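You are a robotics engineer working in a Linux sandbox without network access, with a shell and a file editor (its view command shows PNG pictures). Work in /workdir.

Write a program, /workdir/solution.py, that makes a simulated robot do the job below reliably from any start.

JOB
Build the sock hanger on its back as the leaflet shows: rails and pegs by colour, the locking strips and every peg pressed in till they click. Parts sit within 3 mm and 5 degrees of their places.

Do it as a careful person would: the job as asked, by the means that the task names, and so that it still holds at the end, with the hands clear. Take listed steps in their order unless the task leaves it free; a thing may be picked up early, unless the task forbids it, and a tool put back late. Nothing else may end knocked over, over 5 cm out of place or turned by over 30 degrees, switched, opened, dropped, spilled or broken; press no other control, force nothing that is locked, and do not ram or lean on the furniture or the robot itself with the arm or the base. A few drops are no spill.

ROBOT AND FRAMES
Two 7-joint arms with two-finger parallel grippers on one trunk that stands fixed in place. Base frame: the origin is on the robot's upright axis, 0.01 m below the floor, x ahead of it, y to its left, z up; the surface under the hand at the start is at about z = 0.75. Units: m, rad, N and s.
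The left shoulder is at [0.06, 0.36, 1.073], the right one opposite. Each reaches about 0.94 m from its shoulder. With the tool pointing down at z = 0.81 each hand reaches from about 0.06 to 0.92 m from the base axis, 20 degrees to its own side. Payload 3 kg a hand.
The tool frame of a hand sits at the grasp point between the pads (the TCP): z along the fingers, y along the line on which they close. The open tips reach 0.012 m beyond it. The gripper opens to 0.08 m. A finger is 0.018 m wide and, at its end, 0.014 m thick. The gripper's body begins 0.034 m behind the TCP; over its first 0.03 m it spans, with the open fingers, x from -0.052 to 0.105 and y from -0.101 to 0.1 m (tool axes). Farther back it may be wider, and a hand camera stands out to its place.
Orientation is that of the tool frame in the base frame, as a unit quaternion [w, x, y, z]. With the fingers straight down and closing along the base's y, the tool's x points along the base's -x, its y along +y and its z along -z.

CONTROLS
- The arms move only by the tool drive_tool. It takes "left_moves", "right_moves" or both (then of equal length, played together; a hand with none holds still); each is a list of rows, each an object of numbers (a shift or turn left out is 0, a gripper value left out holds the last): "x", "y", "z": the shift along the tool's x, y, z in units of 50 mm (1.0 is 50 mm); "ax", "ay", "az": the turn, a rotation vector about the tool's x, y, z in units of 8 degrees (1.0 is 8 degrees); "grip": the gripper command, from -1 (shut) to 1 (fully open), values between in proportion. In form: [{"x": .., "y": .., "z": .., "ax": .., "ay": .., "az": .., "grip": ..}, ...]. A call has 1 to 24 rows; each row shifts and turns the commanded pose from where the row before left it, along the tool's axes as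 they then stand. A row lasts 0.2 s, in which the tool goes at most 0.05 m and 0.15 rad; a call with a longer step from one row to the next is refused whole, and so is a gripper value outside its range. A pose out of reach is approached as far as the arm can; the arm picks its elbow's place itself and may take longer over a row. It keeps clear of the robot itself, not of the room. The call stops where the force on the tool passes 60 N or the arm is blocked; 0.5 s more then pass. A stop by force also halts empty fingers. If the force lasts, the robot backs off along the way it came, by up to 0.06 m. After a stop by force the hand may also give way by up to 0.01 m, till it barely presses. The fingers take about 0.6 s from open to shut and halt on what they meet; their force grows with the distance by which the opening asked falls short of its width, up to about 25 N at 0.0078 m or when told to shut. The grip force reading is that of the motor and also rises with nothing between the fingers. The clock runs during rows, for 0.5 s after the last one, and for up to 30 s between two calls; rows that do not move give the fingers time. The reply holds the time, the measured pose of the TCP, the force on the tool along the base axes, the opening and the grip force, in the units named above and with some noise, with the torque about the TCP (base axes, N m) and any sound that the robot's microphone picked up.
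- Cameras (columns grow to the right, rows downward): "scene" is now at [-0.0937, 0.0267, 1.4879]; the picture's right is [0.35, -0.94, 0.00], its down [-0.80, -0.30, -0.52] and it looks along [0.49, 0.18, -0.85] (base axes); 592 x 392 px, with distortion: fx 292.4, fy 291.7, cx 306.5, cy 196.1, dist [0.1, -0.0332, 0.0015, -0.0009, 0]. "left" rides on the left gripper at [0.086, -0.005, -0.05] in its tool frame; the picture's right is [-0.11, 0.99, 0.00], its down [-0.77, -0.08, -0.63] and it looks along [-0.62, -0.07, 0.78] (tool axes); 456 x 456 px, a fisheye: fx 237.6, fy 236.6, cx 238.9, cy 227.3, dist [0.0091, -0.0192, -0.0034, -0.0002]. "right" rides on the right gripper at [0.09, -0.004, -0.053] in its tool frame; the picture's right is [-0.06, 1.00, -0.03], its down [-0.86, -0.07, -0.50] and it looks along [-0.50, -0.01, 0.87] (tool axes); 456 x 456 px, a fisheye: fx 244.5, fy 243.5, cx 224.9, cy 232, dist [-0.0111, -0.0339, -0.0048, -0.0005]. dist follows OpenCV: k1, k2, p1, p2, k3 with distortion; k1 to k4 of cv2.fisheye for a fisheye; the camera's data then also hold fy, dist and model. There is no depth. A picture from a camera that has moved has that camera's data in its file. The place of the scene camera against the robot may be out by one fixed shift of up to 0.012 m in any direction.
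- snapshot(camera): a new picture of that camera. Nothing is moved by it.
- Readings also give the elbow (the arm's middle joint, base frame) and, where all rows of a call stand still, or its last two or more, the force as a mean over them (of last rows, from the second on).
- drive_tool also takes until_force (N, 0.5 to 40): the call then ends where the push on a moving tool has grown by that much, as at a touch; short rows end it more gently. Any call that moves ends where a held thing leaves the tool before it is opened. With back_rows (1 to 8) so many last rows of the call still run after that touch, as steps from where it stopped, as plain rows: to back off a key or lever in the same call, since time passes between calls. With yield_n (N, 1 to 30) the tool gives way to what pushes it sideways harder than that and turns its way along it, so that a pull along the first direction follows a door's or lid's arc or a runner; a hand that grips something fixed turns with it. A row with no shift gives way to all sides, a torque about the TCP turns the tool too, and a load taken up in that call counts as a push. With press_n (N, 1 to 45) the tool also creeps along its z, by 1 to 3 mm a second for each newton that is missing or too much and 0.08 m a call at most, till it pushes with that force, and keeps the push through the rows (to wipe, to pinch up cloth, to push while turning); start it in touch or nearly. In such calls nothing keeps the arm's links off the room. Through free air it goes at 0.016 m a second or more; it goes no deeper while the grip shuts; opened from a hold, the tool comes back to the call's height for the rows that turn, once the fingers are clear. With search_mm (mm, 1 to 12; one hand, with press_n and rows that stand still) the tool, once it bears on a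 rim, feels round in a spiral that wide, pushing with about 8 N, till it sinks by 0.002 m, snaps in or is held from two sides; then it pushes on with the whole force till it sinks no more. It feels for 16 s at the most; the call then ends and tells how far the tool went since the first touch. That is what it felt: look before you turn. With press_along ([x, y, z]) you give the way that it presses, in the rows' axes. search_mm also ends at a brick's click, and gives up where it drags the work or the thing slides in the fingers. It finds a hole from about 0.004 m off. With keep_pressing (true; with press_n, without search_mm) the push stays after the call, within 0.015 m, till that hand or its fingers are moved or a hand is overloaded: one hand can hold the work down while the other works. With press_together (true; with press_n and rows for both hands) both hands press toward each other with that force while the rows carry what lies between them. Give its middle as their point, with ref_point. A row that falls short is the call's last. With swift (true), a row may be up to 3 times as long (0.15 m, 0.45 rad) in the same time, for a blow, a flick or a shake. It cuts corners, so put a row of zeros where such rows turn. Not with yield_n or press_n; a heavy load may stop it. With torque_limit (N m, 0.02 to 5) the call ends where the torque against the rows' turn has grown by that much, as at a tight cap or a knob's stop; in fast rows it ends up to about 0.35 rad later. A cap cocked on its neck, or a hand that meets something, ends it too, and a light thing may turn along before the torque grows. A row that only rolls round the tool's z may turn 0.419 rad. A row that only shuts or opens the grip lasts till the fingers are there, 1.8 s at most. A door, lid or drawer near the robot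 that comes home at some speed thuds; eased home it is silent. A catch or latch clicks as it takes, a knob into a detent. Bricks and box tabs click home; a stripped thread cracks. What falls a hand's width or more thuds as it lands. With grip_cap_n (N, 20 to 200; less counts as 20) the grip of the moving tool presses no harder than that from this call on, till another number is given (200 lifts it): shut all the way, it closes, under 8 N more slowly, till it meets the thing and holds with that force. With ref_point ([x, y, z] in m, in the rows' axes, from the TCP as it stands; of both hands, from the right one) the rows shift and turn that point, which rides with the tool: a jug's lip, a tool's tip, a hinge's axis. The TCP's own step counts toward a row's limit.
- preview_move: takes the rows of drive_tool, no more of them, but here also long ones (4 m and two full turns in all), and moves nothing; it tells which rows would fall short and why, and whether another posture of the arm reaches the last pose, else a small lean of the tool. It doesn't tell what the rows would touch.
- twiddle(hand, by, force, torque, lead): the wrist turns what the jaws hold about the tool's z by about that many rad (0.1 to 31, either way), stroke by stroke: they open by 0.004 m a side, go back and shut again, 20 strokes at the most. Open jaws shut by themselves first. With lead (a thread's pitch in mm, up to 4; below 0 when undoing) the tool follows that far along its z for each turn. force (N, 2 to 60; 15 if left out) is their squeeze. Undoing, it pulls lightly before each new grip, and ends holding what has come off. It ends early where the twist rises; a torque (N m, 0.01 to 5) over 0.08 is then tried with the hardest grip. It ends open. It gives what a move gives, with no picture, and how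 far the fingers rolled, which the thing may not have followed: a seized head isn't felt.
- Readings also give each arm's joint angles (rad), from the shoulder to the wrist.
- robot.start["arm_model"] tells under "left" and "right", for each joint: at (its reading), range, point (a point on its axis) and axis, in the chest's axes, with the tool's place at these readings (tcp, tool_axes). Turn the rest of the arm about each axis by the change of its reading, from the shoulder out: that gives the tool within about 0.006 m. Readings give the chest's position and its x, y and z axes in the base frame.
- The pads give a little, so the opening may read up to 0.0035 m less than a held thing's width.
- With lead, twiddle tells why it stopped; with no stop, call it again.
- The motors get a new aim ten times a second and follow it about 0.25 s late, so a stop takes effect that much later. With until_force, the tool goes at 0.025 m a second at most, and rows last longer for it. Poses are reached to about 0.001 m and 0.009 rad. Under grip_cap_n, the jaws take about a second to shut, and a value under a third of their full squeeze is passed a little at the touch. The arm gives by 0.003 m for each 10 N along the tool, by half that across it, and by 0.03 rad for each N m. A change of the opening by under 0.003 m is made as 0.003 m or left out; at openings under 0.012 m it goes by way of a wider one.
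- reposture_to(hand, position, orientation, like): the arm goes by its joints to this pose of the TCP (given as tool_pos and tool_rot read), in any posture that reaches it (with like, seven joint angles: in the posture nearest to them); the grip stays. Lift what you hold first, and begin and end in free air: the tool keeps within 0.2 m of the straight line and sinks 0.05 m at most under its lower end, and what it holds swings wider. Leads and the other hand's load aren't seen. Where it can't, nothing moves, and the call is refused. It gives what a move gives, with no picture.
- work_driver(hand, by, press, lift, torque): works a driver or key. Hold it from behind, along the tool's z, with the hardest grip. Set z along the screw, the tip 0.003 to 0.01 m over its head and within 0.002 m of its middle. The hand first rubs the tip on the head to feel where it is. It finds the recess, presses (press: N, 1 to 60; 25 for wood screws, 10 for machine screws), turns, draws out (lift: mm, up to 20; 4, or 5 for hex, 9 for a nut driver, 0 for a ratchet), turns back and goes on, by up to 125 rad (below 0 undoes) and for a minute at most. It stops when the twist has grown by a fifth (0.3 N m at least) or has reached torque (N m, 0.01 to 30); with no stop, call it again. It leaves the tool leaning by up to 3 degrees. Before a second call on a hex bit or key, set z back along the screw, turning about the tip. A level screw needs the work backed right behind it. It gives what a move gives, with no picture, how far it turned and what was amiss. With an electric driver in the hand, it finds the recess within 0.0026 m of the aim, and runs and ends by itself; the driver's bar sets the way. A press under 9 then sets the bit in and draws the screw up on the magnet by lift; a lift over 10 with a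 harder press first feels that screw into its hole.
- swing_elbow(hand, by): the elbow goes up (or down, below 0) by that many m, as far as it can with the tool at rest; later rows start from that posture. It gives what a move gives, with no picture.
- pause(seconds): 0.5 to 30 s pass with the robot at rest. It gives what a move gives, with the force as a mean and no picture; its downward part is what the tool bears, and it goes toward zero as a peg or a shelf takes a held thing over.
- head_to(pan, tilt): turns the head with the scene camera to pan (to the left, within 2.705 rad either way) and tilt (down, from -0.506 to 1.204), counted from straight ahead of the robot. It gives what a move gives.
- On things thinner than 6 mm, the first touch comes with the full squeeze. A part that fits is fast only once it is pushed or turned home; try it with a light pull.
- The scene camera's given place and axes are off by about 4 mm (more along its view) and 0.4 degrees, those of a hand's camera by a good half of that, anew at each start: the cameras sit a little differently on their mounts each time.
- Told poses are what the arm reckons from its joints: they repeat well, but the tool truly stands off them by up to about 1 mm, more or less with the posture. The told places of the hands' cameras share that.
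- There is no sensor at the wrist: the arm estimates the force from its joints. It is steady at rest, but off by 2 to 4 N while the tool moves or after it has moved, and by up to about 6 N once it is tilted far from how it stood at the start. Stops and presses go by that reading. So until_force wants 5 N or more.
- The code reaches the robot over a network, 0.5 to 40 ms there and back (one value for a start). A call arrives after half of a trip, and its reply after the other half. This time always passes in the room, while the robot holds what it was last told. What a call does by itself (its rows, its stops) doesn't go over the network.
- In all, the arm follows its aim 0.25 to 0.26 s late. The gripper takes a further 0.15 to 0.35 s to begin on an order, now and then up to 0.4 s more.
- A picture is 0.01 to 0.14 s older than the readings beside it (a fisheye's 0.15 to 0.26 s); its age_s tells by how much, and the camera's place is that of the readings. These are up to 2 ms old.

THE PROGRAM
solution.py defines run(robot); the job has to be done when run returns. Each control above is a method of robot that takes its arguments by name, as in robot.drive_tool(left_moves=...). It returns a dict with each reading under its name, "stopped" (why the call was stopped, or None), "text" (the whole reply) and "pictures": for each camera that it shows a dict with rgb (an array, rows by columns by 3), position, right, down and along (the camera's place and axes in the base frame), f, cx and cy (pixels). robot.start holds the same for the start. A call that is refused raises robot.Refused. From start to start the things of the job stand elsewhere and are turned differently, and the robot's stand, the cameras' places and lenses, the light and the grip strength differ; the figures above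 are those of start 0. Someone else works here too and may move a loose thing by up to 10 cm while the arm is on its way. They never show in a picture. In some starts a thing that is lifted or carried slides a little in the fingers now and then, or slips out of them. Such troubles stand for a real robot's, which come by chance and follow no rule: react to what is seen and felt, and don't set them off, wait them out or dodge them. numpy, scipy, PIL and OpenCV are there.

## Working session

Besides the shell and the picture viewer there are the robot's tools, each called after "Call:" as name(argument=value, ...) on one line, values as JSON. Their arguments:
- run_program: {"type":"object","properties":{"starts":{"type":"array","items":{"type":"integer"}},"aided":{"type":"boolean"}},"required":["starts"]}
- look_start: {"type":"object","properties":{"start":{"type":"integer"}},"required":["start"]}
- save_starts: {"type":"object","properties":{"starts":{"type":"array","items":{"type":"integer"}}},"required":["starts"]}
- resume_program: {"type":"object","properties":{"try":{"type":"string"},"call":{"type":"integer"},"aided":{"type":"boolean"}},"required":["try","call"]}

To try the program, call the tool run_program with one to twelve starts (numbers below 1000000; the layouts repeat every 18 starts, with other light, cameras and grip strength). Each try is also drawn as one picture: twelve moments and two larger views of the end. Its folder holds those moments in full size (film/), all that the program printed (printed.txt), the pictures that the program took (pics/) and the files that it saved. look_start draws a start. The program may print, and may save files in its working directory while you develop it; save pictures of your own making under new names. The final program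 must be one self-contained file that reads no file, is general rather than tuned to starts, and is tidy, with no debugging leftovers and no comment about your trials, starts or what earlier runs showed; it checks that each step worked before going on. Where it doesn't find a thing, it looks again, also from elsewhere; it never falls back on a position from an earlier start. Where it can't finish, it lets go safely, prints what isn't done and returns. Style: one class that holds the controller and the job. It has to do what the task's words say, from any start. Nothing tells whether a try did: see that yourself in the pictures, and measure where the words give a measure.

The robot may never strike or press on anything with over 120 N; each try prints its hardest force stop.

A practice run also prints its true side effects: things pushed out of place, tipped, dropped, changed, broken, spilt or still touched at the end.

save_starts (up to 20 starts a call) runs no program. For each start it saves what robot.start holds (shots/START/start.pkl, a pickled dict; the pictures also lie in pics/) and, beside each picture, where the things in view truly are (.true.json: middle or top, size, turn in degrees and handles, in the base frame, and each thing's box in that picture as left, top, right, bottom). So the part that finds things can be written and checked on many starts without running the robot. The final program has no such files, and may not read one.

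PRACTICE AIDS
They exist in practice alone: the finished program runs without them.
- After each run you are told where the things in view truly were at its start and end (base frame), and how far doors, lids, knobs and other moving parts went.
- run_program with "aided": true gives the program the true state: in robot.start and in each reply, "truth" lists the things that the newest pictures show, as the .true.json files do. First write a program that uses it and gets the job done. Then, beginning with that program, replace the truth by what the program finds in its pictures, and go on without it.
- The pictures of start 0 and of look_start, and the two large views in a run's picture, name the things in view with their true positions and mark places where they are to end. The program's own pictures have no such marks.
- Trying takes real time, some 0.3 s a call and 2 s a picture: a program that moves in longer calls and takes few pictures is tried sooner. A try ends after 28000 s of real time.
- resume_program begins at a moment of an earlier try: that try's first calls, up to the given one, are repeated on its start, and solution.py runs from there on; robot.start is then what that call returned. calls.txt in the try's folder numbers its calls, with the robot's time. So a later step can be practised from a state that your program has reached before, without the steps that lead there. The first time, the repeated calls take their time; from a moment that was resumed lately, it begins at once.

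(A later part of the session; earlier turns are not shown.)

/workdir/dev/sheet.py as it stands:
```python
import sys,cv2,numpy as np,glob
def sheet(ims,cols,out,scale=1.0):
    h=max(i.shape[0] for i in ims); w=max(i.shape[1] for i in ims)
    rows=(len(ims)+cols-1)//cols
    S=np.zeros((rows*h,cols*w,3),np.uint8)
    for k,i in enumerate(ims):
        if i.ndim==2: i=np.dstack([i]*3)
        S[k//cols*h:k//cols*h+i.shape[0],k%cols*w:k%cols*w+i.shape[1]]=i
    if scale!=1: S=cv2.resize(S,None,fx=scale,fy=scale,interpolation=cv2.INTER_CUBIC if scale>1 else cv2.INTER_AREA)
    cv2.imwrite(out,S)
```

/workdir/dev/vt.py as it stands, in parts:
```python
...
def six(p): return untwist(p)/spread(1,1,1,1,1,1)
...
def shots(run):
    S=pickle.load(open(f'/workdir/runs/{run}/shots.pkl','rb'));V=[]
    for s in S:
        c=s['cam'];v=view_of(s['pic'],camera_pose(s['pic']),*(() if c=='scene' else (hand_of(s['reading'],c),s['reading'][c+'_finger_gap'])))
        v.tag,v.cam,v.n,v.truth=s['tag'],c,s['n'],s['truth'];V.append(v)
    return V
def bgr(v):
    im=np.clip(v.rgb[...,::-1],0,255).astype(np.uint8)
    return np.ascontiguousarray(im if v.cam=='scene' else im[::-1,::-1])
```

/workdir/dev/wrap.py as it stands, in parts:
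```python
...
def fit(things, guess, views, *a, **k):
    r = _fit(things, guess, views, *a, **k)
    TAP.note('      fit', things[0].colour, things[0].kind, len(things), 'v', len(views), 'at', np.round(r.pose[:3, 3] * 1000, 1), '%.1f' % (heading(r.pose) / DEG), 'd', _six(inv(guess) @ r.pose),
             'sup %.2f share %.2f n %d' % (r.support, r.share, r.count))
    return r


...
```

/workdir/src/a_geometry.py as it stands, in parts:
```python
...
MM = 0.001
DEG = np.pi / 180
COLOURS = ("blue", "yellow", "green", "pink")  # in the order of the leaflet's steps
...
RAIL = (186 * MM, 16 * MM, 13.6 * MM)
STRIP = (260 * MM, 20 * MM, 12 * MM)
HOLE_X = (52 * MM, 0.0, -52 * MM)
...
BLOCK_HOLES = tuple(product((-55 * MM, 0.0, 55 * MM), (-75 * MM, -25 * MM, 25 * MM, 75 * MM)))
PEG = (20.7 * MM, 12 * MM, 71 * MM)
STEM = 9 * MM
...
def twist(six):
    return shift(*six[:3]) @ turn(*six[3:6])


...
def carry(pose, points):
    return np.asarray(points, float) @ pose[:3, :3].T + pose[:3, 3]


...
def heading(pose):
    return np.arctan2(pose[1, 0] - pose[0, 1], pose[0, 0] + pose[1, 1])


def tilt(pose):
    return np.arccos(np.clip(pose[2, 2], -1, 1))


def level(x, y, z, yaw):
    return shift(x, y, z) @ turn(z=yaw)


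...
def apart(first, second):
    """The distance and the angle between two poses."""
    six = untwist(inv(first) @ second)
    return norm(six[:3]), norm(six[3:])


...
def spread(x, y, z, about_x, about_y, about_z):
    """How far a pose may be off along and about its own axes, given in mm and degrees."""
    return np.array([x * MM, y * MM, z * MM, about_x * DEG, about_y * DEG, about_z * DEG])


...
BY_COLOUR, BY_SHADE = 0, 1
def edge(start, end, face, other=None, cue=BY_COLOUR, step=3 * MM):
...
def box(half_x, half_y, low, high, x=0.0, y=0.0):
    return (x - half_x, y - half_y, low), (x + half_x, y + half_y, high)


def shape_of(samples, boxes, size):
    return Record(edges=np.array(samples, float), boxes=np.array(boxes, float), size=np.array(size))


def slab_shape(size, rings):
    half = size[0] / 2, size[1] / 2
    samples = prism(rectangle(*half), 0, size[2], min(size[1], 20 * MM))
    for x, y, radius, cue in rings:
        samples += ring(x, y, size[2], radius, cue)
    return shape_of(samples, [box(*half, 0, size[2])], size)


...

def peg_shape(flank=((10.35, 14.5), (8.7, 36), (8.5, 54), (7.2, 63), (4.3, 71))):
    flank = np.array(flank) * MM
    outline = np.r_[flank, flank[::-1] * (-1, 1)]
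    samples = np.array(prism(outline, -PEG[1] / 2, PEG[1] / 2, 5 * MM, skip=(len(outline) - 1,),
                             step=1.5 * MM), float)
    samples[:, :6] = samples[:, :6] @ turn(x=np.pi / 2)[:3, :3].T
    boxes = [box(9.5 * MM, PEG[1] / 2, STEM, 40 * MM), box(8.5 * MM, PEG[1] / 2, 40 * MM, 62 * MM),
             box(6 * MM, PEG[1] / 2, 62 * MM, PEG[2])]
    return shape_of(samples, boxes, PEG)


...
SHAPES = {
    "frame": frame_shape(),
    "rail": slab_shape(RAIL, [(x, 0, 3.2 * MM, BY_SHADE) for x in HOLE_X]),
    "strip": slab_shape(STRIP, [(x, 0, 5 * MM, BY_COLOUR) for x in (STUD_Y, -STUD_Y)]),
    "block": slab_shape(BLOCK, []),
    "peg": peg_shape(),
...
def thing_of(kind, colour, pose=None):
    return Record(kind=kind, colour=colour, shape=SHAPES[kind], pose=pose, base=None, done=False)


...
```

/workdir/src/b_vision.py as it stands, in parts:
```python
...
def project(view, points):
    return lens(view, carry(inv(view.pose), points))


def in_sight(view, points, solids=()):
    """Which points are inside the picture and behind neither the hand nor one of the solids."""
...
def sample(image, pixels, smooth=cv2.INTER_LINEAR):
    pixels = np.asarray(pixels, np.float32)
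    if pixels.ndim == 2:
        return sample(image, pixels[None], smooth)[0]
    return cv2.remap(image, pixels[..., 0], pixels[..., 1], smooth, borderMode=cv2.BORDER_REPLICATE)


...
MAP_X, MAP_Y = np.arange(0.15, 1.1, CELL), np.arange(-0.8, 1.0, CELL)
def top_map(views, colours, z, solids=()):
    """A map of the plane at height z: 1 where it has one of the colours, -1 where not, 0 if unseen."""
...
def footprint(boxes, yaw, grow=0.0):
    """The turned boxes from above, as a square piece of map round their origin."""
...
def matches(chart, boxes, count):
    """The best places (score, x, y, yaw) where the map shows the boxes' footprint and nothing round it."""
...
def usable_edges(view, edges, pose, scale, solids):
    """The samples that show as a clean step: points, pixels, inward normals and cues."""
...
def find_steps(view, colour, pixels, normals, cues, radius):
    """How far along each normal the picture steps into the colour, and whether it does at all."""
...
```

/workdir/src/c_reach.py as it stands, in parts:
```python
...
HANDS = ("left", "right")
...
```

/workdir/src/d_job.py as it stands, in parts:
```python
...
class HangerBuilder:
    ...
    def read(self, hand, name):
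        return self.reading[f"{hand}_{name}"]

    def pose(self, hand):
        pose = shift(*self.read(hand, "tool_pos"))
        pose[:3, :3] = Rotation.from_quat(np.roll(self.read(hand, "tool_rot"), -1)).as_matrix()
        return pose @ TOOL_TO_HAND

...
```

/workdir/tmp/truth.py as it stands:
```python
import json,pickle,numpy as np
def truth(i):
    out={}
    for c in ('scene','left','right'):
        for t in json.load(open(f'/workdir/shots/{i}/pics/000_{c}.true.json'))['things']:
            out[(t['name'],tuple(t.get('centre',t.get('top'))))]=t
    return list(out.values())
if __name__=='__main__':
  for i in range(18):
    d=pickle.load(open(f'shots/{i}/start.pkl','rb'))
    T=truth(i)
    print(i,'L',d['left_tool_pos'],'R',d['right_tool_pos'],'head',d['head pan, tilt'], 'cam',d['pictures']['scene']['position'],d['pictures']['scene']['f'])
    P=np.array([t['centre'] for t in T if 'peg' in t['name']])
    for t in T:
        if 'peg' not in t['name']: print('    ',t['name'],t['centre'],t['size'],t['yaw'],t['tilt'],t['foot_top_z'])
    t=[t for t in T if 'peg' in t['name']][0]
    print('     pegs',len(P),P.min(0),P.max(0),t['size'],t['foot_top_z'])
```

```bash
cd /workdir && cat > tmp/t4.py <<'E'
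exec(open('/workdir/dev/vt.py').read())
from truth import truth
import os
runs=sorted([r for r in os.listdir('runs') if r[:3] in('005','006')],key=lambda r:int(r.split('start')[1])%18)
out={};ims=[]
for run in runs:
    k=int(run.split('start')[1])%18
    V=shots(run);f=truth(k)[0];s0=f['size'][0]/.28
    fr=thing_of('frame','white');o={}
    line=f'{k:2d}'
    for h in HANDS:
        t=time.time()
        W=[v for v in V if v.tag=='frame' and v.cam==h]
        ch=top_map(W[3:4],['white'],.755)
        (sc,x,y,yaw),s=max((matches(ch,fr.shape.boxes*q,1)[0],q) for q in (.9,.97,1.04,1.11))
        r=fit([fr],level(x,y,.74,yaw),W[3:4],s,spread(8,8,20,.3,.3,3),radii=(12,8,5,3,2))
        # slide along the rays of that view to scale 1
        eye=W[3].pose[:3,3];g=level(*(eye+(r.pose[:3,3]-eye)/s),heading(r.pose))
        r=fit([fr],g,W,1.0,spread(8,8,20,.1,.1,3),radii=(12,8,5,3,2,2),camera_loose=np.r_[spread(2,2,3,.25,.25,.25),.06])
        o[h]=r
        line+=f' | {h[0]} s {r.scale:.4f} ({r.scale-s0:+.4f}) err {(r.pose[:2,3]-f["centre"][:2])*1000} z {(r.pose[2,3]-f["foot_top_z"][0])*1000:.1f} tilt {tilt(r.pose)/DEG:.2f} sup {r.support:.2f} m {six(r.mount)[:3]}'
    print(line,'%.1f'%(time.time()-t));out[k]=(run,o)
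    ims.append(bgr(V[-1])[170:456,40:416])
pickle.dump(out,open('tmp/cal.pkl','wb'))
sheet(ims,5,'tmp/a.png')
E
python3 tmp/t4.py
```

```text
 0 | l s 1.0692 (+0.0014) err [0.11 0.36] z -0.8 tilt 0.10 sup 0.98 m [ 0.05 -1.54  0.85] | r s 0.7680 (-0.2999) err [-13.04  53.29] z 12.9 tilt 0.06 sup 0.07 m [0.23 3.77 8.26] 2.3
 1 | l s 0.9690 (-0.0025) err [-1.04 -0.92] z -0.1 tilt 0.05 sup 0.98 m [-0.49  0.96  2.09] | r s 0.9929 (+0.0214) err [-0.47 -0.63] z -3.0 tilt 0.09 sup 0.99 m [2.28 0.69 2.19] 2.3
 2 | l s 1.0104 (-0.0003) err [-0.87  0.07] z 0.0 tilt 0.02 sup 0.97 m [-0.04  0.73  1.95] | r s 1.0111 (+0.0004) err [-0.95  0.09] z -0.3 tilt 0.01 sup 0.96 m [-0.57  1.43 -0.71] 2.2
 3 | l s 0.9482 (+0.0053) err [-0.59 -0.58] z -0.7 tilt 0.08 sup 0.95 m [-1.51 -0.04 -1.32] | r s 0.9377 (-0.0052) err [-0.08 -0.1 ] z 0.7 tilt 0.03 sup 0.98 m [ 0.32 -0.99 -3.05] 2.2
 4 | l s 0.9566 (-0.0077) err [-0.26  0.66] z 1.3 tilt 0.15 sup 0.98 m [-1.71  2.27 -0.31] | r s 0.9648 (+0.0005) err [-0.68  0.83] z 0.4 tilt 0.08 sup 0.99 m [-2.59  1.31  0.25] 2.3
 5 | l s 1.0081 (+0.0009) err [-0.57 -0.98] z -0.2 tilt 0.12 sup 0.99 m [-1.57 -1.21  0.02] | r s 1.0059 (-0.0013) err [-0.35 -0.49] z -0.1 tilt 0.16 sup 0.99 m [ 0.75  3.08 -3.1 ] 2.2
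 6 | l s 1.0454 (-0.0011) err [ 0.11 -0.22] z 0.2 tilt 0.11 sup 0.91 m [0.93 0.61 6.67] | r s 1.0455 (-0.0009) err [ 0.54 -0.21] z 0.2 tilt 0.13 sup 0.96 m [-0.25 -0.91  0.99] 2.1
 7 | l s 0.9317 (-0.0076) err [-0.37 -0.04] z 1.7 tilt 0.09 sup 0.98 m [0.33 1.34 0.52] | r s 0.9333 (-0.0060) err [-1.4  -0.21] z 2.6 tilt 0.04 sup 0.94 m [0.44 0.51 0.37] 2.3
 8 | l s 0.9908 (-0.0021) err [0.47 0.18] z 1.4 tilt 0.16 sup 0.99 m [-0.49  0.96 -0.45] | r s 0.9869 (-0.0059) err [-0.02  0.77] z 1.5 tilt 0.04 sup 0.93 m [0.63 1.08 5.28] 2.2
 9 | l s 0.9441 (-0.0023) err [0.5  0.35] z -0.8 tilt 0.01 sup 0.98 m [-1.1  -1.11  6.34] | r s 0.9467 (+0.0003) err [0.11 0.34] z -0.4 tilt 0.09 sup 0.96 m [-0.45 -0.84  0.61] 2.2
10 | l s 0.9472 (-0.0028) err [-0.6 -0.6] z -0.5 tilt 0.06 sup 0.99 m [0.85 1.91 1.49] | r s 0.9508 (+0.0008) err [-1.04 -0.17] z -1.4 tilt 0.11 sup 0.98 m [1.17 0.39 1.08] 2.2
11 | l s 0.9571 (-0.0000) err [-0.51  0.25] z 0.3 tilt 0.08 sup 0.98 m [-1.34 -0.58  0.94] | r s 0.9623 (+0.0052) err [-0.34  0.44] z 0.2 tilt 0.21 sup 1.00 m [3.8 1.2 2.6] 2.1
12 | l s 1.0565 (-0.0042) err [-0.09 -0.09] z 1.0 tilt 0.20 sup 0.97 m [-0.1   3.46  3.17] | r s 1.0663 (+0.0056) err [-0.48  0.61] z -0.7 tilt 0.19 sup 1.00 m [2.29 0.63 0.17] 2.3
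14 | l s 1.0140 (-0.0003) err [-0.2   0.29] z -0.6 tilt 0.18 sup 0.85 m [-1.43  0.9   2.27] | r s 1.0097 (-0.0046) err [-0.51  0.13] z 0.5 tilt 0.08 sup 0.92 m [1.98 0.22 4.15] 2.3
```

View /workdir/tmp/a.png

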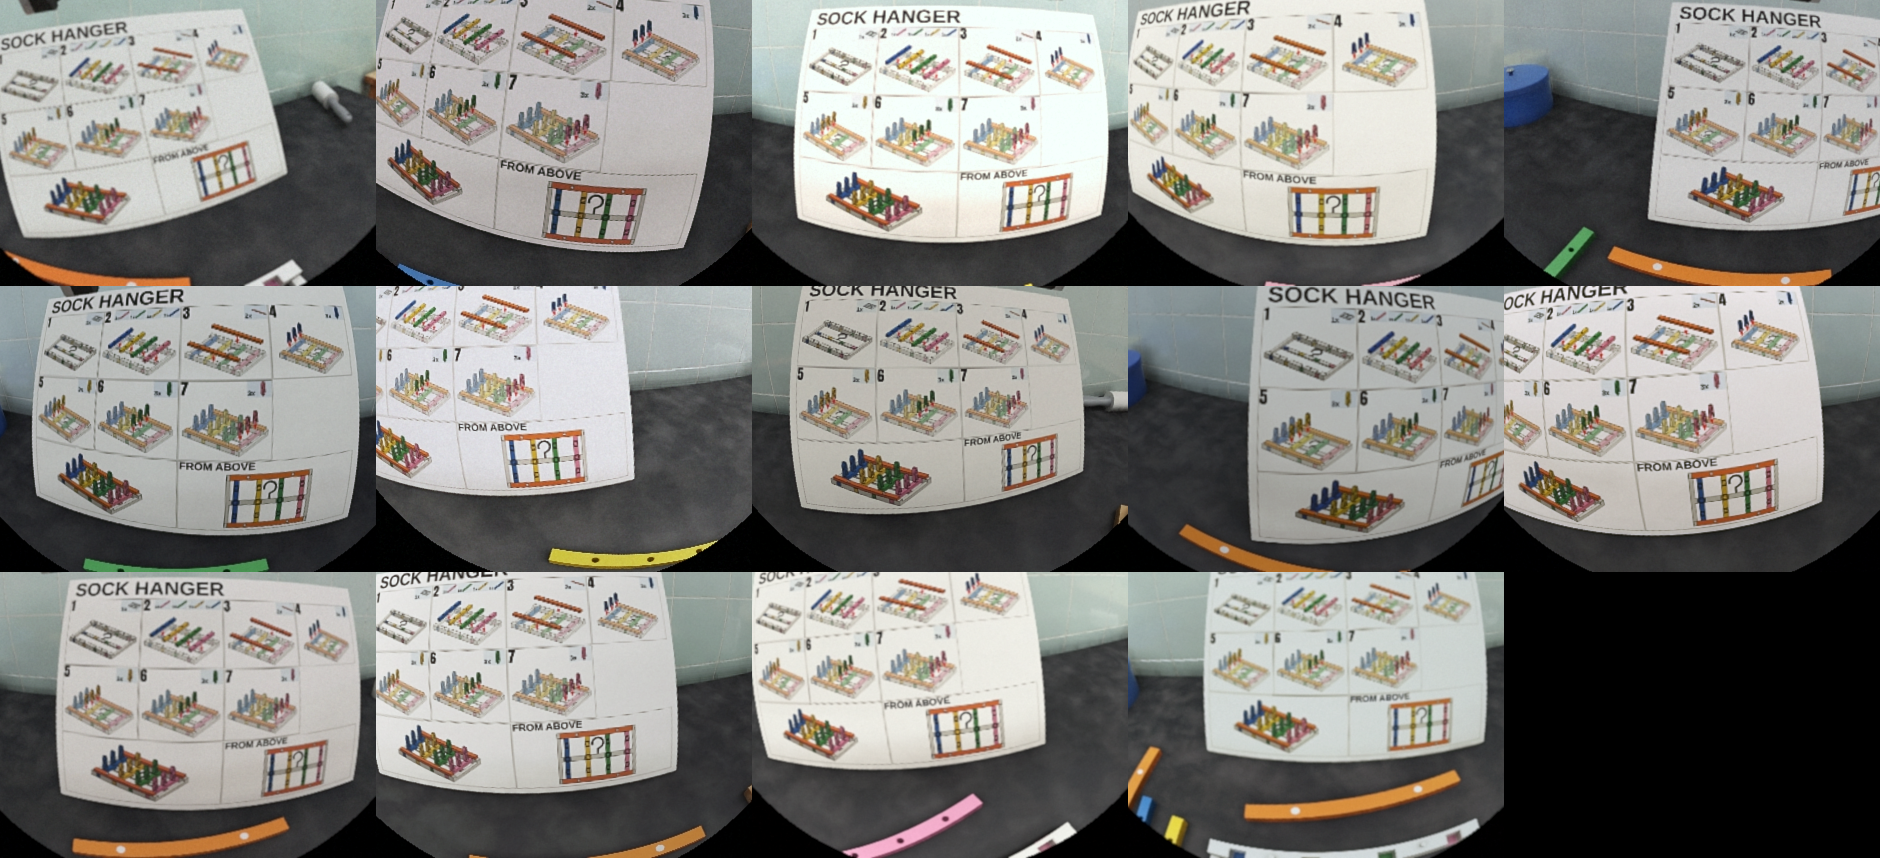

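```bash
cd /workdir && cat > tmp/t5.py <<'E'
exec(open('/workdir/dev/vt.py').read())
from truth import truth
C=pickle.load(open('tmp/cal.pkl','rb'));out={}
for k,(run,o) in C.items():
    V=shots(run);T=truth(k);f=T[0];ra=[t for t in T if 'rail' in t['name']][0]
    s=(f['size'][0]+f['size'][1])/.48
    fr=thing_of('frame','white');q={}
    for h in HANDS:
        W=[v for v in V if v.tag=='frame' and v.cam==h]
        g=level(*f['centre'][:2],f['foot_top_z'][0],(f['yaw']+90)*DEG)
        q[h]=fit([fr],g,W,s,spread(8,8,.7,.1,.1,3),radii=(8,5,3,2,2),camera_loose=np.r_[spread(2,2,3,.25,.25,.25),.0005])
    out[k]=(run,s,q)
pickle.dump(out,open('tmp/cal2.pkl','wb'))
E
python3 tmp/t5.py
cat >> dev/vt.py <<'E'
def calibrated():
    from truth import truth
    for k,(run,s,q) in pickle.load(open('/workdir/tmp/cal2.pkl','rb')).items():
        V=shots(run)
        for v in V:
            if v.cam!='scene': v.pose=v.pose@q[v.cam].mount
        yield k,s,{h:q[h].pose for h in q},V,truth(k)
E
cat > tmp/t6.py <<'E'
exec(open('/workdir/dev/vt.py').read())
xs=np.arange(-16,16,.1);zs=np.arange(76,4,-.1);X,Z=np.meshgrid(xs,zs)
acc={};
for k,s,F,V,T in calibrated():
    z=F['right'][2,3]
    P=[(t['name'].split()[0],level(*t['centre'][:2],z+.0072*s,(t['yaw']+90)*DEG)) for t in T if 'peg' in t['name']]
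    W=[v for v in V if v.tag=='block']
    for c,p in P:
        sol=[(q,SHAPES['peg'].boxes*s) for _,q in P if q is not p]
        r=fit([thing_of('peg',c)],p,W,s,spread(1,1,.1,.1,.1,1),sol,radii=(3,2))
        for v in V:
            if v.cam!='right':continue
            e=carry(inv(r.pose),v.pose[:3,3])-(0,0,.04);d=norm(e)
            if abs(e[1])/d<.5 or d>.27: continue
            pts=carry(r.pose,np.stack([X,X*0+6*np.sign(e[1]),Z],-1).reshape(-1,3)*MM*s)
            if in_sight(v,pts[::997],sol).mean()<.98: continue
            im=sample(v.rgb,project(v,pts).reshape(*X.shape,2),cv2.INTER_CUBIC)
            if e[0]>0: im=im[:,::-1]
            acc.setdefault(c,[]).append(im)
ims=[]
for c in COLOURS:
    print(c,len(acc[c]));im=np.clip(np.mean(acc[c],0)*1.3,0,255).astype(np.uint8)[...,::-1].copy()
    for zz in range(10,76,5): im[int((76-zz)*10),::6]=255;cv2.putText(im,str(zz),(0,int((76-zz)*10)),0,.4,(255,255,255))
    for xx in range(-15,16,5): im[::6,int((xx+16)*10)]=255
    for a,b in ((10.35, 14.5), (8.7, 36), (8.5, 54), (7.2, 63), (4.3, 71)): cv2.circle(im,(int((a+16)*10),int((76-b)*10)),3,(0,0,255),-1)
    ims.append(im)
sheet(ims,4,'tmp/a.png')
E
python3 tmp/t6.py
```

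```text
blue 5
yellow 7
green 12
pink 6
```

View /workdir/tmp/a.png

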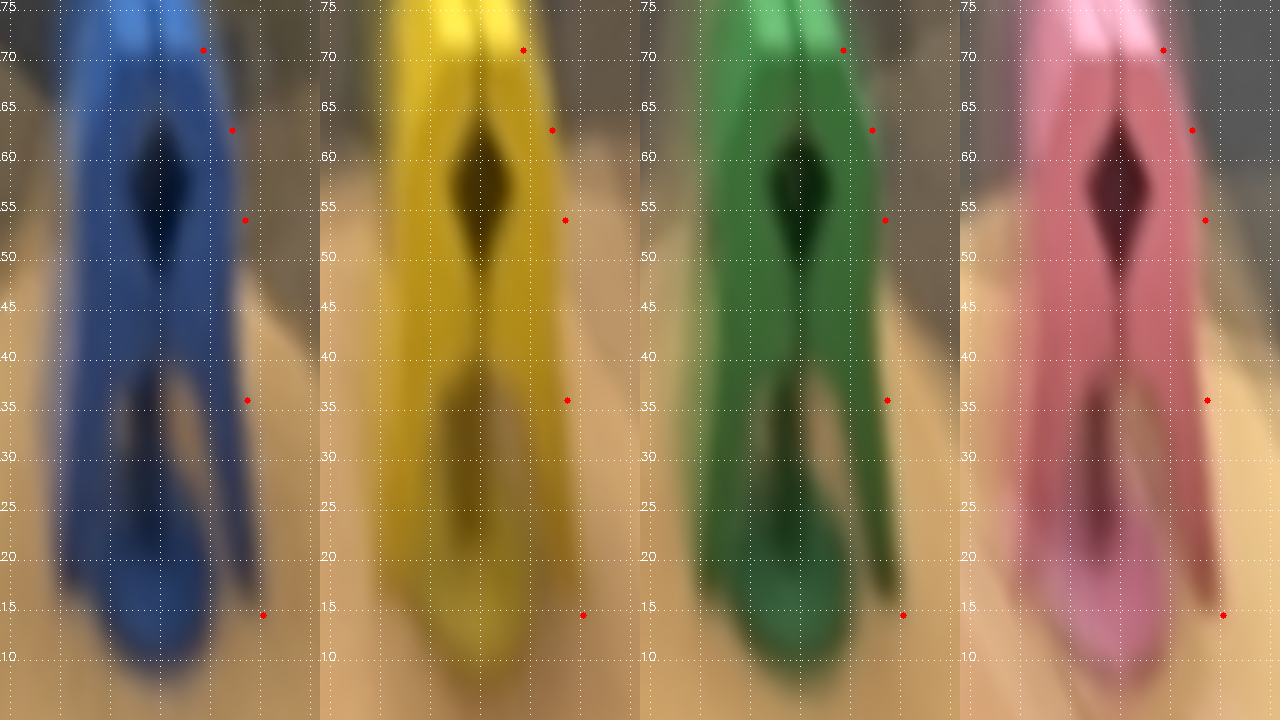

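```bash
cd /workdir && cat > dev/shapefit.py <<'E'
def shape_fit(make,p0,cases,loose,rounds=3,prior=1.5):
    """cases: (colour, pose, views, scale, solids). make(p)->shape with a fixed sample count."""
    p=np.array(p0,float);cases=[list(c) for c in cases]
    for it in range(rounds):
        sh=make(p);dP=[(make(p+1e-4*np.eye(len(p))[i]).edges[:,0]-sh.edges[:,0])*1e4 for i in range(len(p))]
        E=sh.edges.copy();cue=E[:,6,0].copy();E[:,6,0]=np.arange(len(E))
        H=np.eye(len(p))/prior**2;g=np.zeros(len(p));sup=[];bias=[]
        for c in cases:
            col,pose,W,s,sol=c
            t=Record(kind='x',colour=col,shape=sh,pose=None)
            r=fit([t],pose,W,s,loose,sol,radii=(4,2,2));pose=r.pose;sup.append(r.share)
            if r.share<.5: continue
            A=[];B=[];b=[]
            for v in W:
                P,u,n,idx=usable_edges(v,E,pose,s,sol);idx=idx.astype(int)
                if len(P)<3: continue
                off,hit=find_steps(v,col,u,n,cue[idx],2)
                w=np.sqrt(hit/(1+(off/.7)**2)**2)
                d=lambda Q,po=pose:((project(v,carry(po,Q))-u)*n).sum(1)
                A.append(np.array([d(P+x[idx]*s*.01)*100 for x in dP]).T*w[:,None])
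                B.append(np.array([d(P,pose@twist(np.eye(6)[i]*loose*.01))*100 for i in range(6)]+[np.full(len(P),.15)]).T*w[:,None]);b.append(off*w)
            A,B,b=map(np.concatenate,(A,B,b));A/=.6;B/=.6;b/=.6
            K=np.linalg.inv(B.T@B+np.eye(7))
            H+=A.T@A-A.T@B@K@B.T@A;g+=A.T@b-A.T@B@K@B.T@b;bias.append((K@B.T@b)[6]*.15)
        p=p+np.linalg.solve(H,g)
        print(p,'share %.2f bias %.2f n %d'%(np.mean(sup),np.mean(bias),len(bias)))
    print('sd',np.sqrt(np.diag(np.linalg.inv(H))))
    return p
E
cat > tmp/t7.py <<'E'
exec(open('/workdir/dev/vt.py').read());exec(open('dev/shapefit.py').read())
pegs=[];blocks=[];strips=[];rails=[]
for k,s,F,V,T in calibrated():
    z=F['right'][2,3]
    P=[(t['name'].split()[0],level(*t['centre'][:2],z+.0072*s,(t['yaw']+90)*DEG)) for t in T if 'peg' in t['name']]
    W=[v for v in V if v.tag=='block']
    for c,p in P: pegs.append((c,p,W,s,[(q,SHAPES['peg'].boxes*s) for _,q in P if q is not p]))
    m=matches(top_map(W,['wood',*COLOURS],z+.016),SHAPES['block'].boxes*s,1)[0]
    sol=[(q,SHAPES['peg'].boxes*s) for _,q in P]
    r=fit([thing_of('block','wood')],level(m[1],m[2],z,m[3]),W,s,spread(8,8,.3,.1,.1,3),sol,radii=(12,8,5,3))
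    loc=carry(inv(r.pose),[p[:3,3] for _,p in P])[:,:2]/s
    e=np.array([l-np.array(BLOCK_HOLES)[norm(np.array(BLOCK_HOLES)-l,axis=1).argmin()] for l in loc])
    print(k,'block %.2f sup %.2f'%(m[0],r.support),e.mean(0)*1000,e.std(0)*1000,end=' | ')
    blocks.append(('wood',r.pose,W,s,sol))
    W=[v for v in V if v.cam=='left' and v.tag in('bars','rear')]+[V[13],V[17]];z=F['left'][2,3]
    M=matches(top_map(W,['orange'],z+.012),SHAPES['strip'].boxes*s,8);got=[]
    for m in M:
        r=fit([thing_of('strip','orange')],level(m[1],m[2],z,m[3]),W,s,spread(8,8,.3,.1,.1,3),[(F['left'],SHAPES['frame'].boxes*s)])
        if r.support>.3 and all(apart(r.pose,g)[0]>.015 for g in got):
            got.append(r.pose);print('%.2f %.2f'%(m[0],r.support),r.pose[:2,3],'%.0f'%(heading(r.pose)/DEG),end=' ');strips.append(('orange',r.pose,W,s,[(F['left'],SHAPES['frame'].boxes*s)]))
        if len(got)==2:break
    for t in T:
        if 'rail' in t['name']: rails.append((t['name'].split()[0],level(*t['centre'][:2],z,(t['yaw']+90)*DEG),W,s,[(F['left'],SHAPES['frame'].boxes*s)]))
    print()
shape_fit(lambda p:peg_shape(((p[0],p[1]),(p[2],30),(p[3],43),(p[4],58),(p[5],66),(p[6],p[7]))),[10.2,15.5,8.8,7.6,7.8,6.3,4,71],pegs,spread(1,1,.3,.1,.1,1))
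shape_fit(lambda p:slab_shape(p*MM,[]),[160,200,16],blocks,spread(3,3,.3,.1,.1,1))
shape_fit(lambda p:slab_shape(p[:3]*MM,[(x*MM,0,p[4]*MM,BY_COLOUR) for x in (p[3],-p[3])]),[260,20,12,72,5],strips,spread(3,3,.3,.1,.1,1))
shape_fit(lambda p:slab_shape(p[:3]*MM,[(x*MM,0,p[4]*MM,BY_SHADE) for x in (p[3],0,-p[3])]),[186,16,13.6,52,3.2],rails,spread(3,3,.3,.1,.1,1))
E
python3 tmp/t7.py
```

```text
0 block 0.75 sup 0.85 [ 0.08 -0.5 ] [0.22 0.29] | 0.93 0.87 [0.59 0.4 ] 88 0.63 0.85 [0.37 0.52] 9 
1 block 0.83 sup 0.86 [-0.01  0.93] [0.24 0.34] | 0.88 0.74 [0.54 0.42] -4 0.78 0.77 [0.58 0.27] -4 
2 block 0.84 sup 0.87 [ 0.21 -0.44] [0.3  0.31] | 0.51 0.85 [0.67 0.38] 11 
3 block 0.88 sup 0.89 [-0.15 -0.01] [0.27 0.35] | 0.77 0.63 [0.57 0.5 ] 27 0.68 0.49 [0.32 0.1 ] -88 
4 block 0.88 sup 0.92 [ 0.17 -0.29] [0.36 0.2 ] | 0.95 0.86 [ 0.38 -0.07] 68 0.90 0.94 [ 0.69 -0.19] 80 
5 block 0.84 sup 0.91 [0.01 0.24] [0.29 0.27] | 0.93 0.80 [0.69 0.5 ] -5 0.87 0.95 [0.56 0.37] -12 
6 block 0.79 sup 1.00 [-0.29  0.15] [0.34 0.21] | 0.59 0.95 [0.54 0.37] 0 0.50 0.81 [0.49 0.32] 0 
7 block 0.84 sup 0.88 [ 0.25 -0.17] [0.22 0.28] | 0.96 0.86 [0.77 0.24] -75 0.95 0.61 [0.73 0.54] 73 
8 block 0.81 sup 0.90 [-0.22 -0.52] [0.29 0.26] | 0.90 0.98 [ 0.74 -0.08] 76 0.81 0.84 [ 0.4 -0.1] 84 
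9 block 0.85 sup 0.99 [-0.   -0.29] [0.34 0.24] | 0.86 0.75 [0.56 0.24] -0 0.82 0.79 [ 0.38 -0.01] 86 
10 block 0.86 sup 0.90 [0.74 0.3 ] [0.29 0.36] | 0.92 0.82 [0.78 0.12] -85 0.88 0.79 [0.43 0.1 ] 88 
11 block 0.85 sup 0.88 [-0.14 -0.33] [0.44 0.18] | 0.89 0.78 [0.73 0.07] -86 0.87 0.92 [ 0.45 -0.01] -76 
12 block 0.78 sup 0.86 [ 0.11 -0.94] [0.29 0.31] | 0.92 0.85 [0.74 0.5 ] 9 0.70 0.85 [ 0.51 -0.03] -84 
14 block 0.81 sup 0.89 [ 0.24 -0.36] [0.27 0.24] | 0.75 0.88 [0.8  0.23] -83 0.66 0.69 [0.73 0.54] 1 
[10.2  15.2   8.83  7.65  7.85  6.06  3.95 71.3 ] share 0.75 bias 0.04 n 146
[10.19 15.07  8.83  7.65  7.9   5.84  3.96 71.37] share 0.76 bias 0.05 n 148
[10.2  15.01  8.84  7.64  7.94  5.7   4.01 71.35] share 0.77 bias 0.05 n 150
sd [0.02 0.09 0.02 0.02 0.02 0.03 0.02 0.05]
[160.23 200.23  16.26] share 0.95 bias -0.12 n 14
[160.3  200.29  16.37] share 0.95 bias -0.04 n 14
[160.32 200.3   16.42] share 0.95 bias -0.01 n 14
sd [0.1  0.12 0.13]
[259.87  19.87  11.5   71.96   5.01] share 0.88 bias 0.15 n 27
[259.75  19.85  11.32  71.93   5.01] share 0.88 bias 0.07 n 27
[259.67  19.86  11.26  71.91   5.01] share 0.88 bias 0.04 n 27
sd [0.09 0.07 0.06 0.03 0.03]
[185.72  16.06  13.29  51.92   3.25] share 0.88 bias -0.01 n 56
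[185.52  16.11  13.13  51.88   3.28] share 0.89 bias -0.05 n 56
[185.38  16.15  13.04  51.86   3.29] share 0.89 bias -0.06 n 56
sd [0.06 0.05 0.05 0.02 0.02]
```

```bash
cd /workdir && python3 - <<'E'
g=open('src/a_geometry.py').read()
g=g.replace("flank=((10.35, 14.5), (8.7, 36), (8.5, 54), (7.2, 63), (4.3, 71))","flank=((10.2, 15), (7.65, 43), (7.95, 58), (4, 71.2))")
g=g.replace("PEG = (20.7 * MM, 12 * MM, 71 * MM)","PEG = (20.4 * MM, 12 * MM, 71.2 * MM)").replace("STRIP = (260 * MM, 20 * MM, 12 * MM)","STRIP = (260 * MM, 20 * MM, 11.6 * MM)")
g=g.replace('''    boxes = [box(9.5 * MM, PEG[1] / 2, STEM, 40 * MM), box(8.5 * MM, PEG[1] / 2, 40 * MM, 62 * MM),
             box(6 * MM, PEG[1] / 2, 62 * MM, PEG[2])]''','''    boxes = [box(9.5 * MM, PEG[1] / 2, STEM, 36 * MM), box(8 * MM, PEG[1] / 2, 36 * MM, 62 * MM),
             box(6 * MM, PEG[1] / 2, 62 * MM, PEG[2]), box(2.5 * MM, 2.5 * MM, 0, STEM)]''')
open('src/a_geometry.py','w').write(g)
E
cat > tmp/t8.py <<'E'
exec(open('/workdir/dev/vt.py').read());exec(open('dev/shapefit.py').read())
def leaflet_shape(p):
    w,h,lean,z0=p[0]*MM/2,p[1]*MM,p[2]*DEG,p[3]*MM
    up=np.array([np.sin(lean),0,np.cos(lean)]);n=np.array([-np.cos(lean),0,np.sin(lean)]);o=np.array([0,0,z0])
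    S=edge(o+(0,-w,0),o+(0,w,0),(n,up*.02))+edge(o+(0,-w,0)+up*h,o+(0,w,0)+up*h,(n,-up*.02))
    for sd in(1,-1): S+=edge(o+(0,sd*w,0),o+(0,sd*w,0)+up*.15,(n,(0,-sd*.02,0)))
    return shape_of(S,[box(.02,w,0,h,x=.02)],(.04,2*w,h))
cases=[];ims=[]
for k,s,F,V,T in calibrated():
    z=F['left'][2,3];f=F['left']
    W=[v for v in V if v.cam=='left']
    ch=top_map([V[0]],['white'],z)
    GX,GY=np.meshgrid(MAP_X,MAP_Y,indexing='ij')
    best=np.full(ch.shape,-1.);by=best*0
    for yaw in np.arange(-40,41,2)*DEG:
        a=footprint(np.array([box(.02,.215,0,0,x=.02),box(0,0,0,0,x=.25)]),yaw);b=footprint(np.array([box(.015,.215,0,0,x=-.015),box(.02,.015,0,0,.02,.245),box(.02,.015,0,0,.02,-.245),box(0,0,0,0,x=.25)]),yaw)
        sc=cv2.filter2D(ch,-1,(a/a.sum()-b/b.sum())/2,borderType=cv2.BORDER_CONSTANT);by[sc>best]=yaw;best=np.maximum(best,sc)
    i,j=np.unravel_index(best.argmax(),best.shape)
    t=Record(kind='leaflet',colour='white',shape=leaflet_shape([430,290,17,0]),pose=None)
    g=level(MAP_X[i],MAP_Y[j],z,by[i,j])
    r=fit([t],g,W,1,spread(20,20,.3,.1,.1,3),radii=(16,10,5,3,2),camera_loose=np.r_[np.full(6,1e-6),.05])
    rear=[t for t in T if 'rail' in t['name']]
    print(k,'%.2f'%best.max(),six(inv(g)@r.pose),'sup %.2f scale %.3f s %.3f'%(r.support,r.scale,s),r.pose[:2,3],'%.0f'%(heading(r.pose)/DEG),'frame',carry(inv(r.pose),f[:3,3])[:2]*1000)
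    cases.append(('white',r.pose,W,r.scale,[]))
shape_fit(leaflet_shape,[430,290,17,0],cases,spread(3,3,.3,.1,.1,1),prior=5,rounds=5)
E
python3 tmp/t8.py
```

```text
Traceback (most recent call last):
  File "/workdir/tmp/t8.py", line 17, in <module>
    sc=cv2.filter2D(ch,-1,(a/a.sum()-b/b.sum())/2,borderType=cv2.BORDER_CONSTANT);by[sc>best]=yaw;best=np.maximum(best,sc)
                           ~~~~~~~~~^~~~~~~~~~
ValueError: operands could not be broadcast together with shapes (201,201) (209,209) 
```

```bash
cd /workdir && sed -i 's/x=.25)/x=.28)/g' tmp/t8.py && python3 tmp/t8.py
```

```text
0 0.81 [-14.81  -1.79   0.53   0.02   0.01   0.25] sup 0.25 scale 0.986 s 1.067 [0.7  0.28] 14 frame [-253.98   51.81]
1 0.71 [ 3.16 -6.11  0.59  0.01  0.01  0.5 ] sup 0.30 scale 0.978 s 0.971 [0.79 0.14] -9 frame [-216.48 -106.56]
2 0.82 [-8.76  2.73  0.28 -0.05  0.02 -0.01] sup 0.28 scale 0.982 s 1.010 [0.93 0.13] -0 frame [-257.12   24.29]
3 0.69 [ -8.24 -13.57   0.33  -0.07   0.02   0.  ] sup 0.34 scale 0.974 s 0.942 [0.72 0.1 ] -8 frame [-226.75 -129.02]
4 0.78 [ 8.01 20.51  0.31  0.    0.01 -0.09] sup 0.57 scale 0.969 s 0.965 [ 0.76 -0.31] -6 frame [-260.73  132.26]
5 0.70 [-20.94 -17.53   0.51   0.07   0.01   1.12] sup 0.36 scale 0.981 s 1.008 [0.82 0.13] -7 frame [-273.61  -64.79]
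6 0.83 [ -0.08 -17.75   0.61   0.04   0.01   0.47] sup 0.37 scale 0.981 s 1.046 [0.75 0.24] 10 frame [-280.38  -76.05]
7 0.77 [-17.67  12.09   0.68  -0.08   0.03  -1.12] sup 0.26 scale 0.957 s 0.940 [0.91 0.14] 11 frame [-270.36   96.58]
8 0.68 [ 6.8  24.7   0.18 -0.03  0.02  0.83] sup 0.53 scale 0.964 s 0.994 [ 0.79 -0.24] 1 frame [-214.93  164.66]
9 0.78 [-24.26   7.94   0.65  -0.05   0.01  -0.86] sup 0.34 scale 0.979 s 0.946 [0.77 0.03] 3 frame [-256.08  -34.9 ]
10 0.56 [-6.55  6.33  0.33 -0.01  0.02  0.3 ] sup 0.29 scale 0.970 s 0.950 [0.84 0.08] -4 frame [-244.48   53.97]
11 0.78 [-4.51 -0.39  0.27 -0.02  0.01  0.92] sup 0.35 scale 0.986 s 0.958 [0.84 0.16] 5 frame [-262.06  -35.73]
12 0.76 [-10.44  -8.57   0.52   0.09   0.     0.79] sup 0.41 scale 0.985 s 1.060 [0.93 0.13] 5 frame [-277.27  -59.92]
14 0.80 [  0.23 -12.54   0.58   0.04   0.01  -0.6 ] sup 0.31 scale 0.975 s 1.015 [0.88 0.24] -3 frame [-250.81   -9.57]
[430.27 295.63  22.87   1.89] share 0.49 bias 0.13 n 4
[429.73 300.2   25.89   3.11] share 0.61 bias 0.05 n 14
[429.54 304.35  28.16   4.05] share 0.72 bias -0.02 n 14
[429.45 306.09  29.13   4.58] share 0.83 bias -0.09 n 14
[429.39 306.57  29.51   4.83] share 0.87 bias -0.13 n 14
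sd [0.16 0.23 0.07 0.11]
```

```bash
cd /workdir && sed -i 's/\[430,290,17,0\]/[420,297,30,4]/g' tmp/t8.py && python3 tmp/t8.py
```

```text
0 0.81 [-19.59  -1.67   1.2    0.03  -0.02   0.21] sup 0.89 scale 1.001 s 1.067 [0.7  0.28] 14 frame [-249.23   51.5 ]
1 0.71 [-0.29 -5.56  0.43 -0.06 -0.02  0.2 ] sup 0.81 scale 1.003 s 0.971 [0.79 0.14] -10 frame [-212.47 -108.24]
2 0.82 [-13.9    2.18   0.36   0.03  -0.02   0.12] sup 0.80 scale 1.006 s 1.010 [0.92 0.13] 0 frame [-251.92   25.41]
3 0.69 [-10.84 -13.2    0.11  -0.04  -0.05  -0.08] sup 0.77 scale 1.002 s 0.942 [0.72 0.1 ] -8 frame [-223.96 -129.71]
4 0.78 [ 5.05 15.17 -0.05  0.08 -0.04  0.29] sup 0.83 scale 1.016 s 0.965 [ 0.75 -0.31] -6 frame [-256.84  139.34]
5 0.70 [-25.06 -17.66   0.65   0.04  -0.06   0.86] sup 0.78 scale 1.005 s 1.008 [0.81 0.13] -7 frame [-269.2   -65.94]
6 0.83 [ -3.82 -17.45   0.69  -0.08  -0.02  -0.15] sup 0.76 scale 1.003 s 1.046 [0.75 0.24] 10 frame [-275.8   -79.35]
7 0.77 [-20.04   5.57   0.47   0.24  -0.06  -0.03] sup 0.91 scale 1.012 s 0.940 [0.91 0.13] 12 frame [-266.11  108.22]
8 0.68 [ 4.39 18.45 -0.22  0.14 -0.07  1.25] sup 0.97 scale 1.014 s 0.994 [ 0.79 -0.25] 1 frame [-211.17  172.43]
9 0.78 [-26.63   6.7    0.44   0.02  -0.11  -0.88] sup 0.61 scale 1.005 s 0.946 [0.77 0.03] 3 frame [-253.71  -33.72]
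10 0.56 [-10.61   2.86   0.36   0.14  -0.01   0.48] sup 0.88 scale 1.008 s 0.950 [0.83 0.07] -4 frame [-240.23   58.17]
11 0.78 [-8.42  0.3   0.45 -0.1   0.    0.43] sup 0.64 scale 1.004 s 0.958 [0.83 0.16] 4 frame [-257.84  -38.66]
12 0.76 [-15.44  -8.02   0.8    0.09  -0.04   0.45] sup 0.88 scale 1.005 s 1.060 [0.92 0.13] 4 frame [-271.92  -62.15]
14 0.80 [ -3.58 -16.3    0.38   0.1   -0.01  -0.31] sup 0.78 scale 1.010 s 1.015 [0.88 0.24] -2 frame [-247.07   -4.49]
[419.14 297.92  30.07   4.25] share 0.87 bias -0.04 n 14
[418.77 298.58  30.15   4.4 ] share 0.89 bias -0.10 n 14
[418.66 298.87  30.18   4.48] share 0.90 bias -0.12 n 14
[418.63 299.    30.19   4.54] share 0.90 bias -0.12 n 14
[418.62 299.03  30.18   4.58] share 0.90 bias -0.12 n 14
sd [0.15 0.19 0.06 0.1 ]
```

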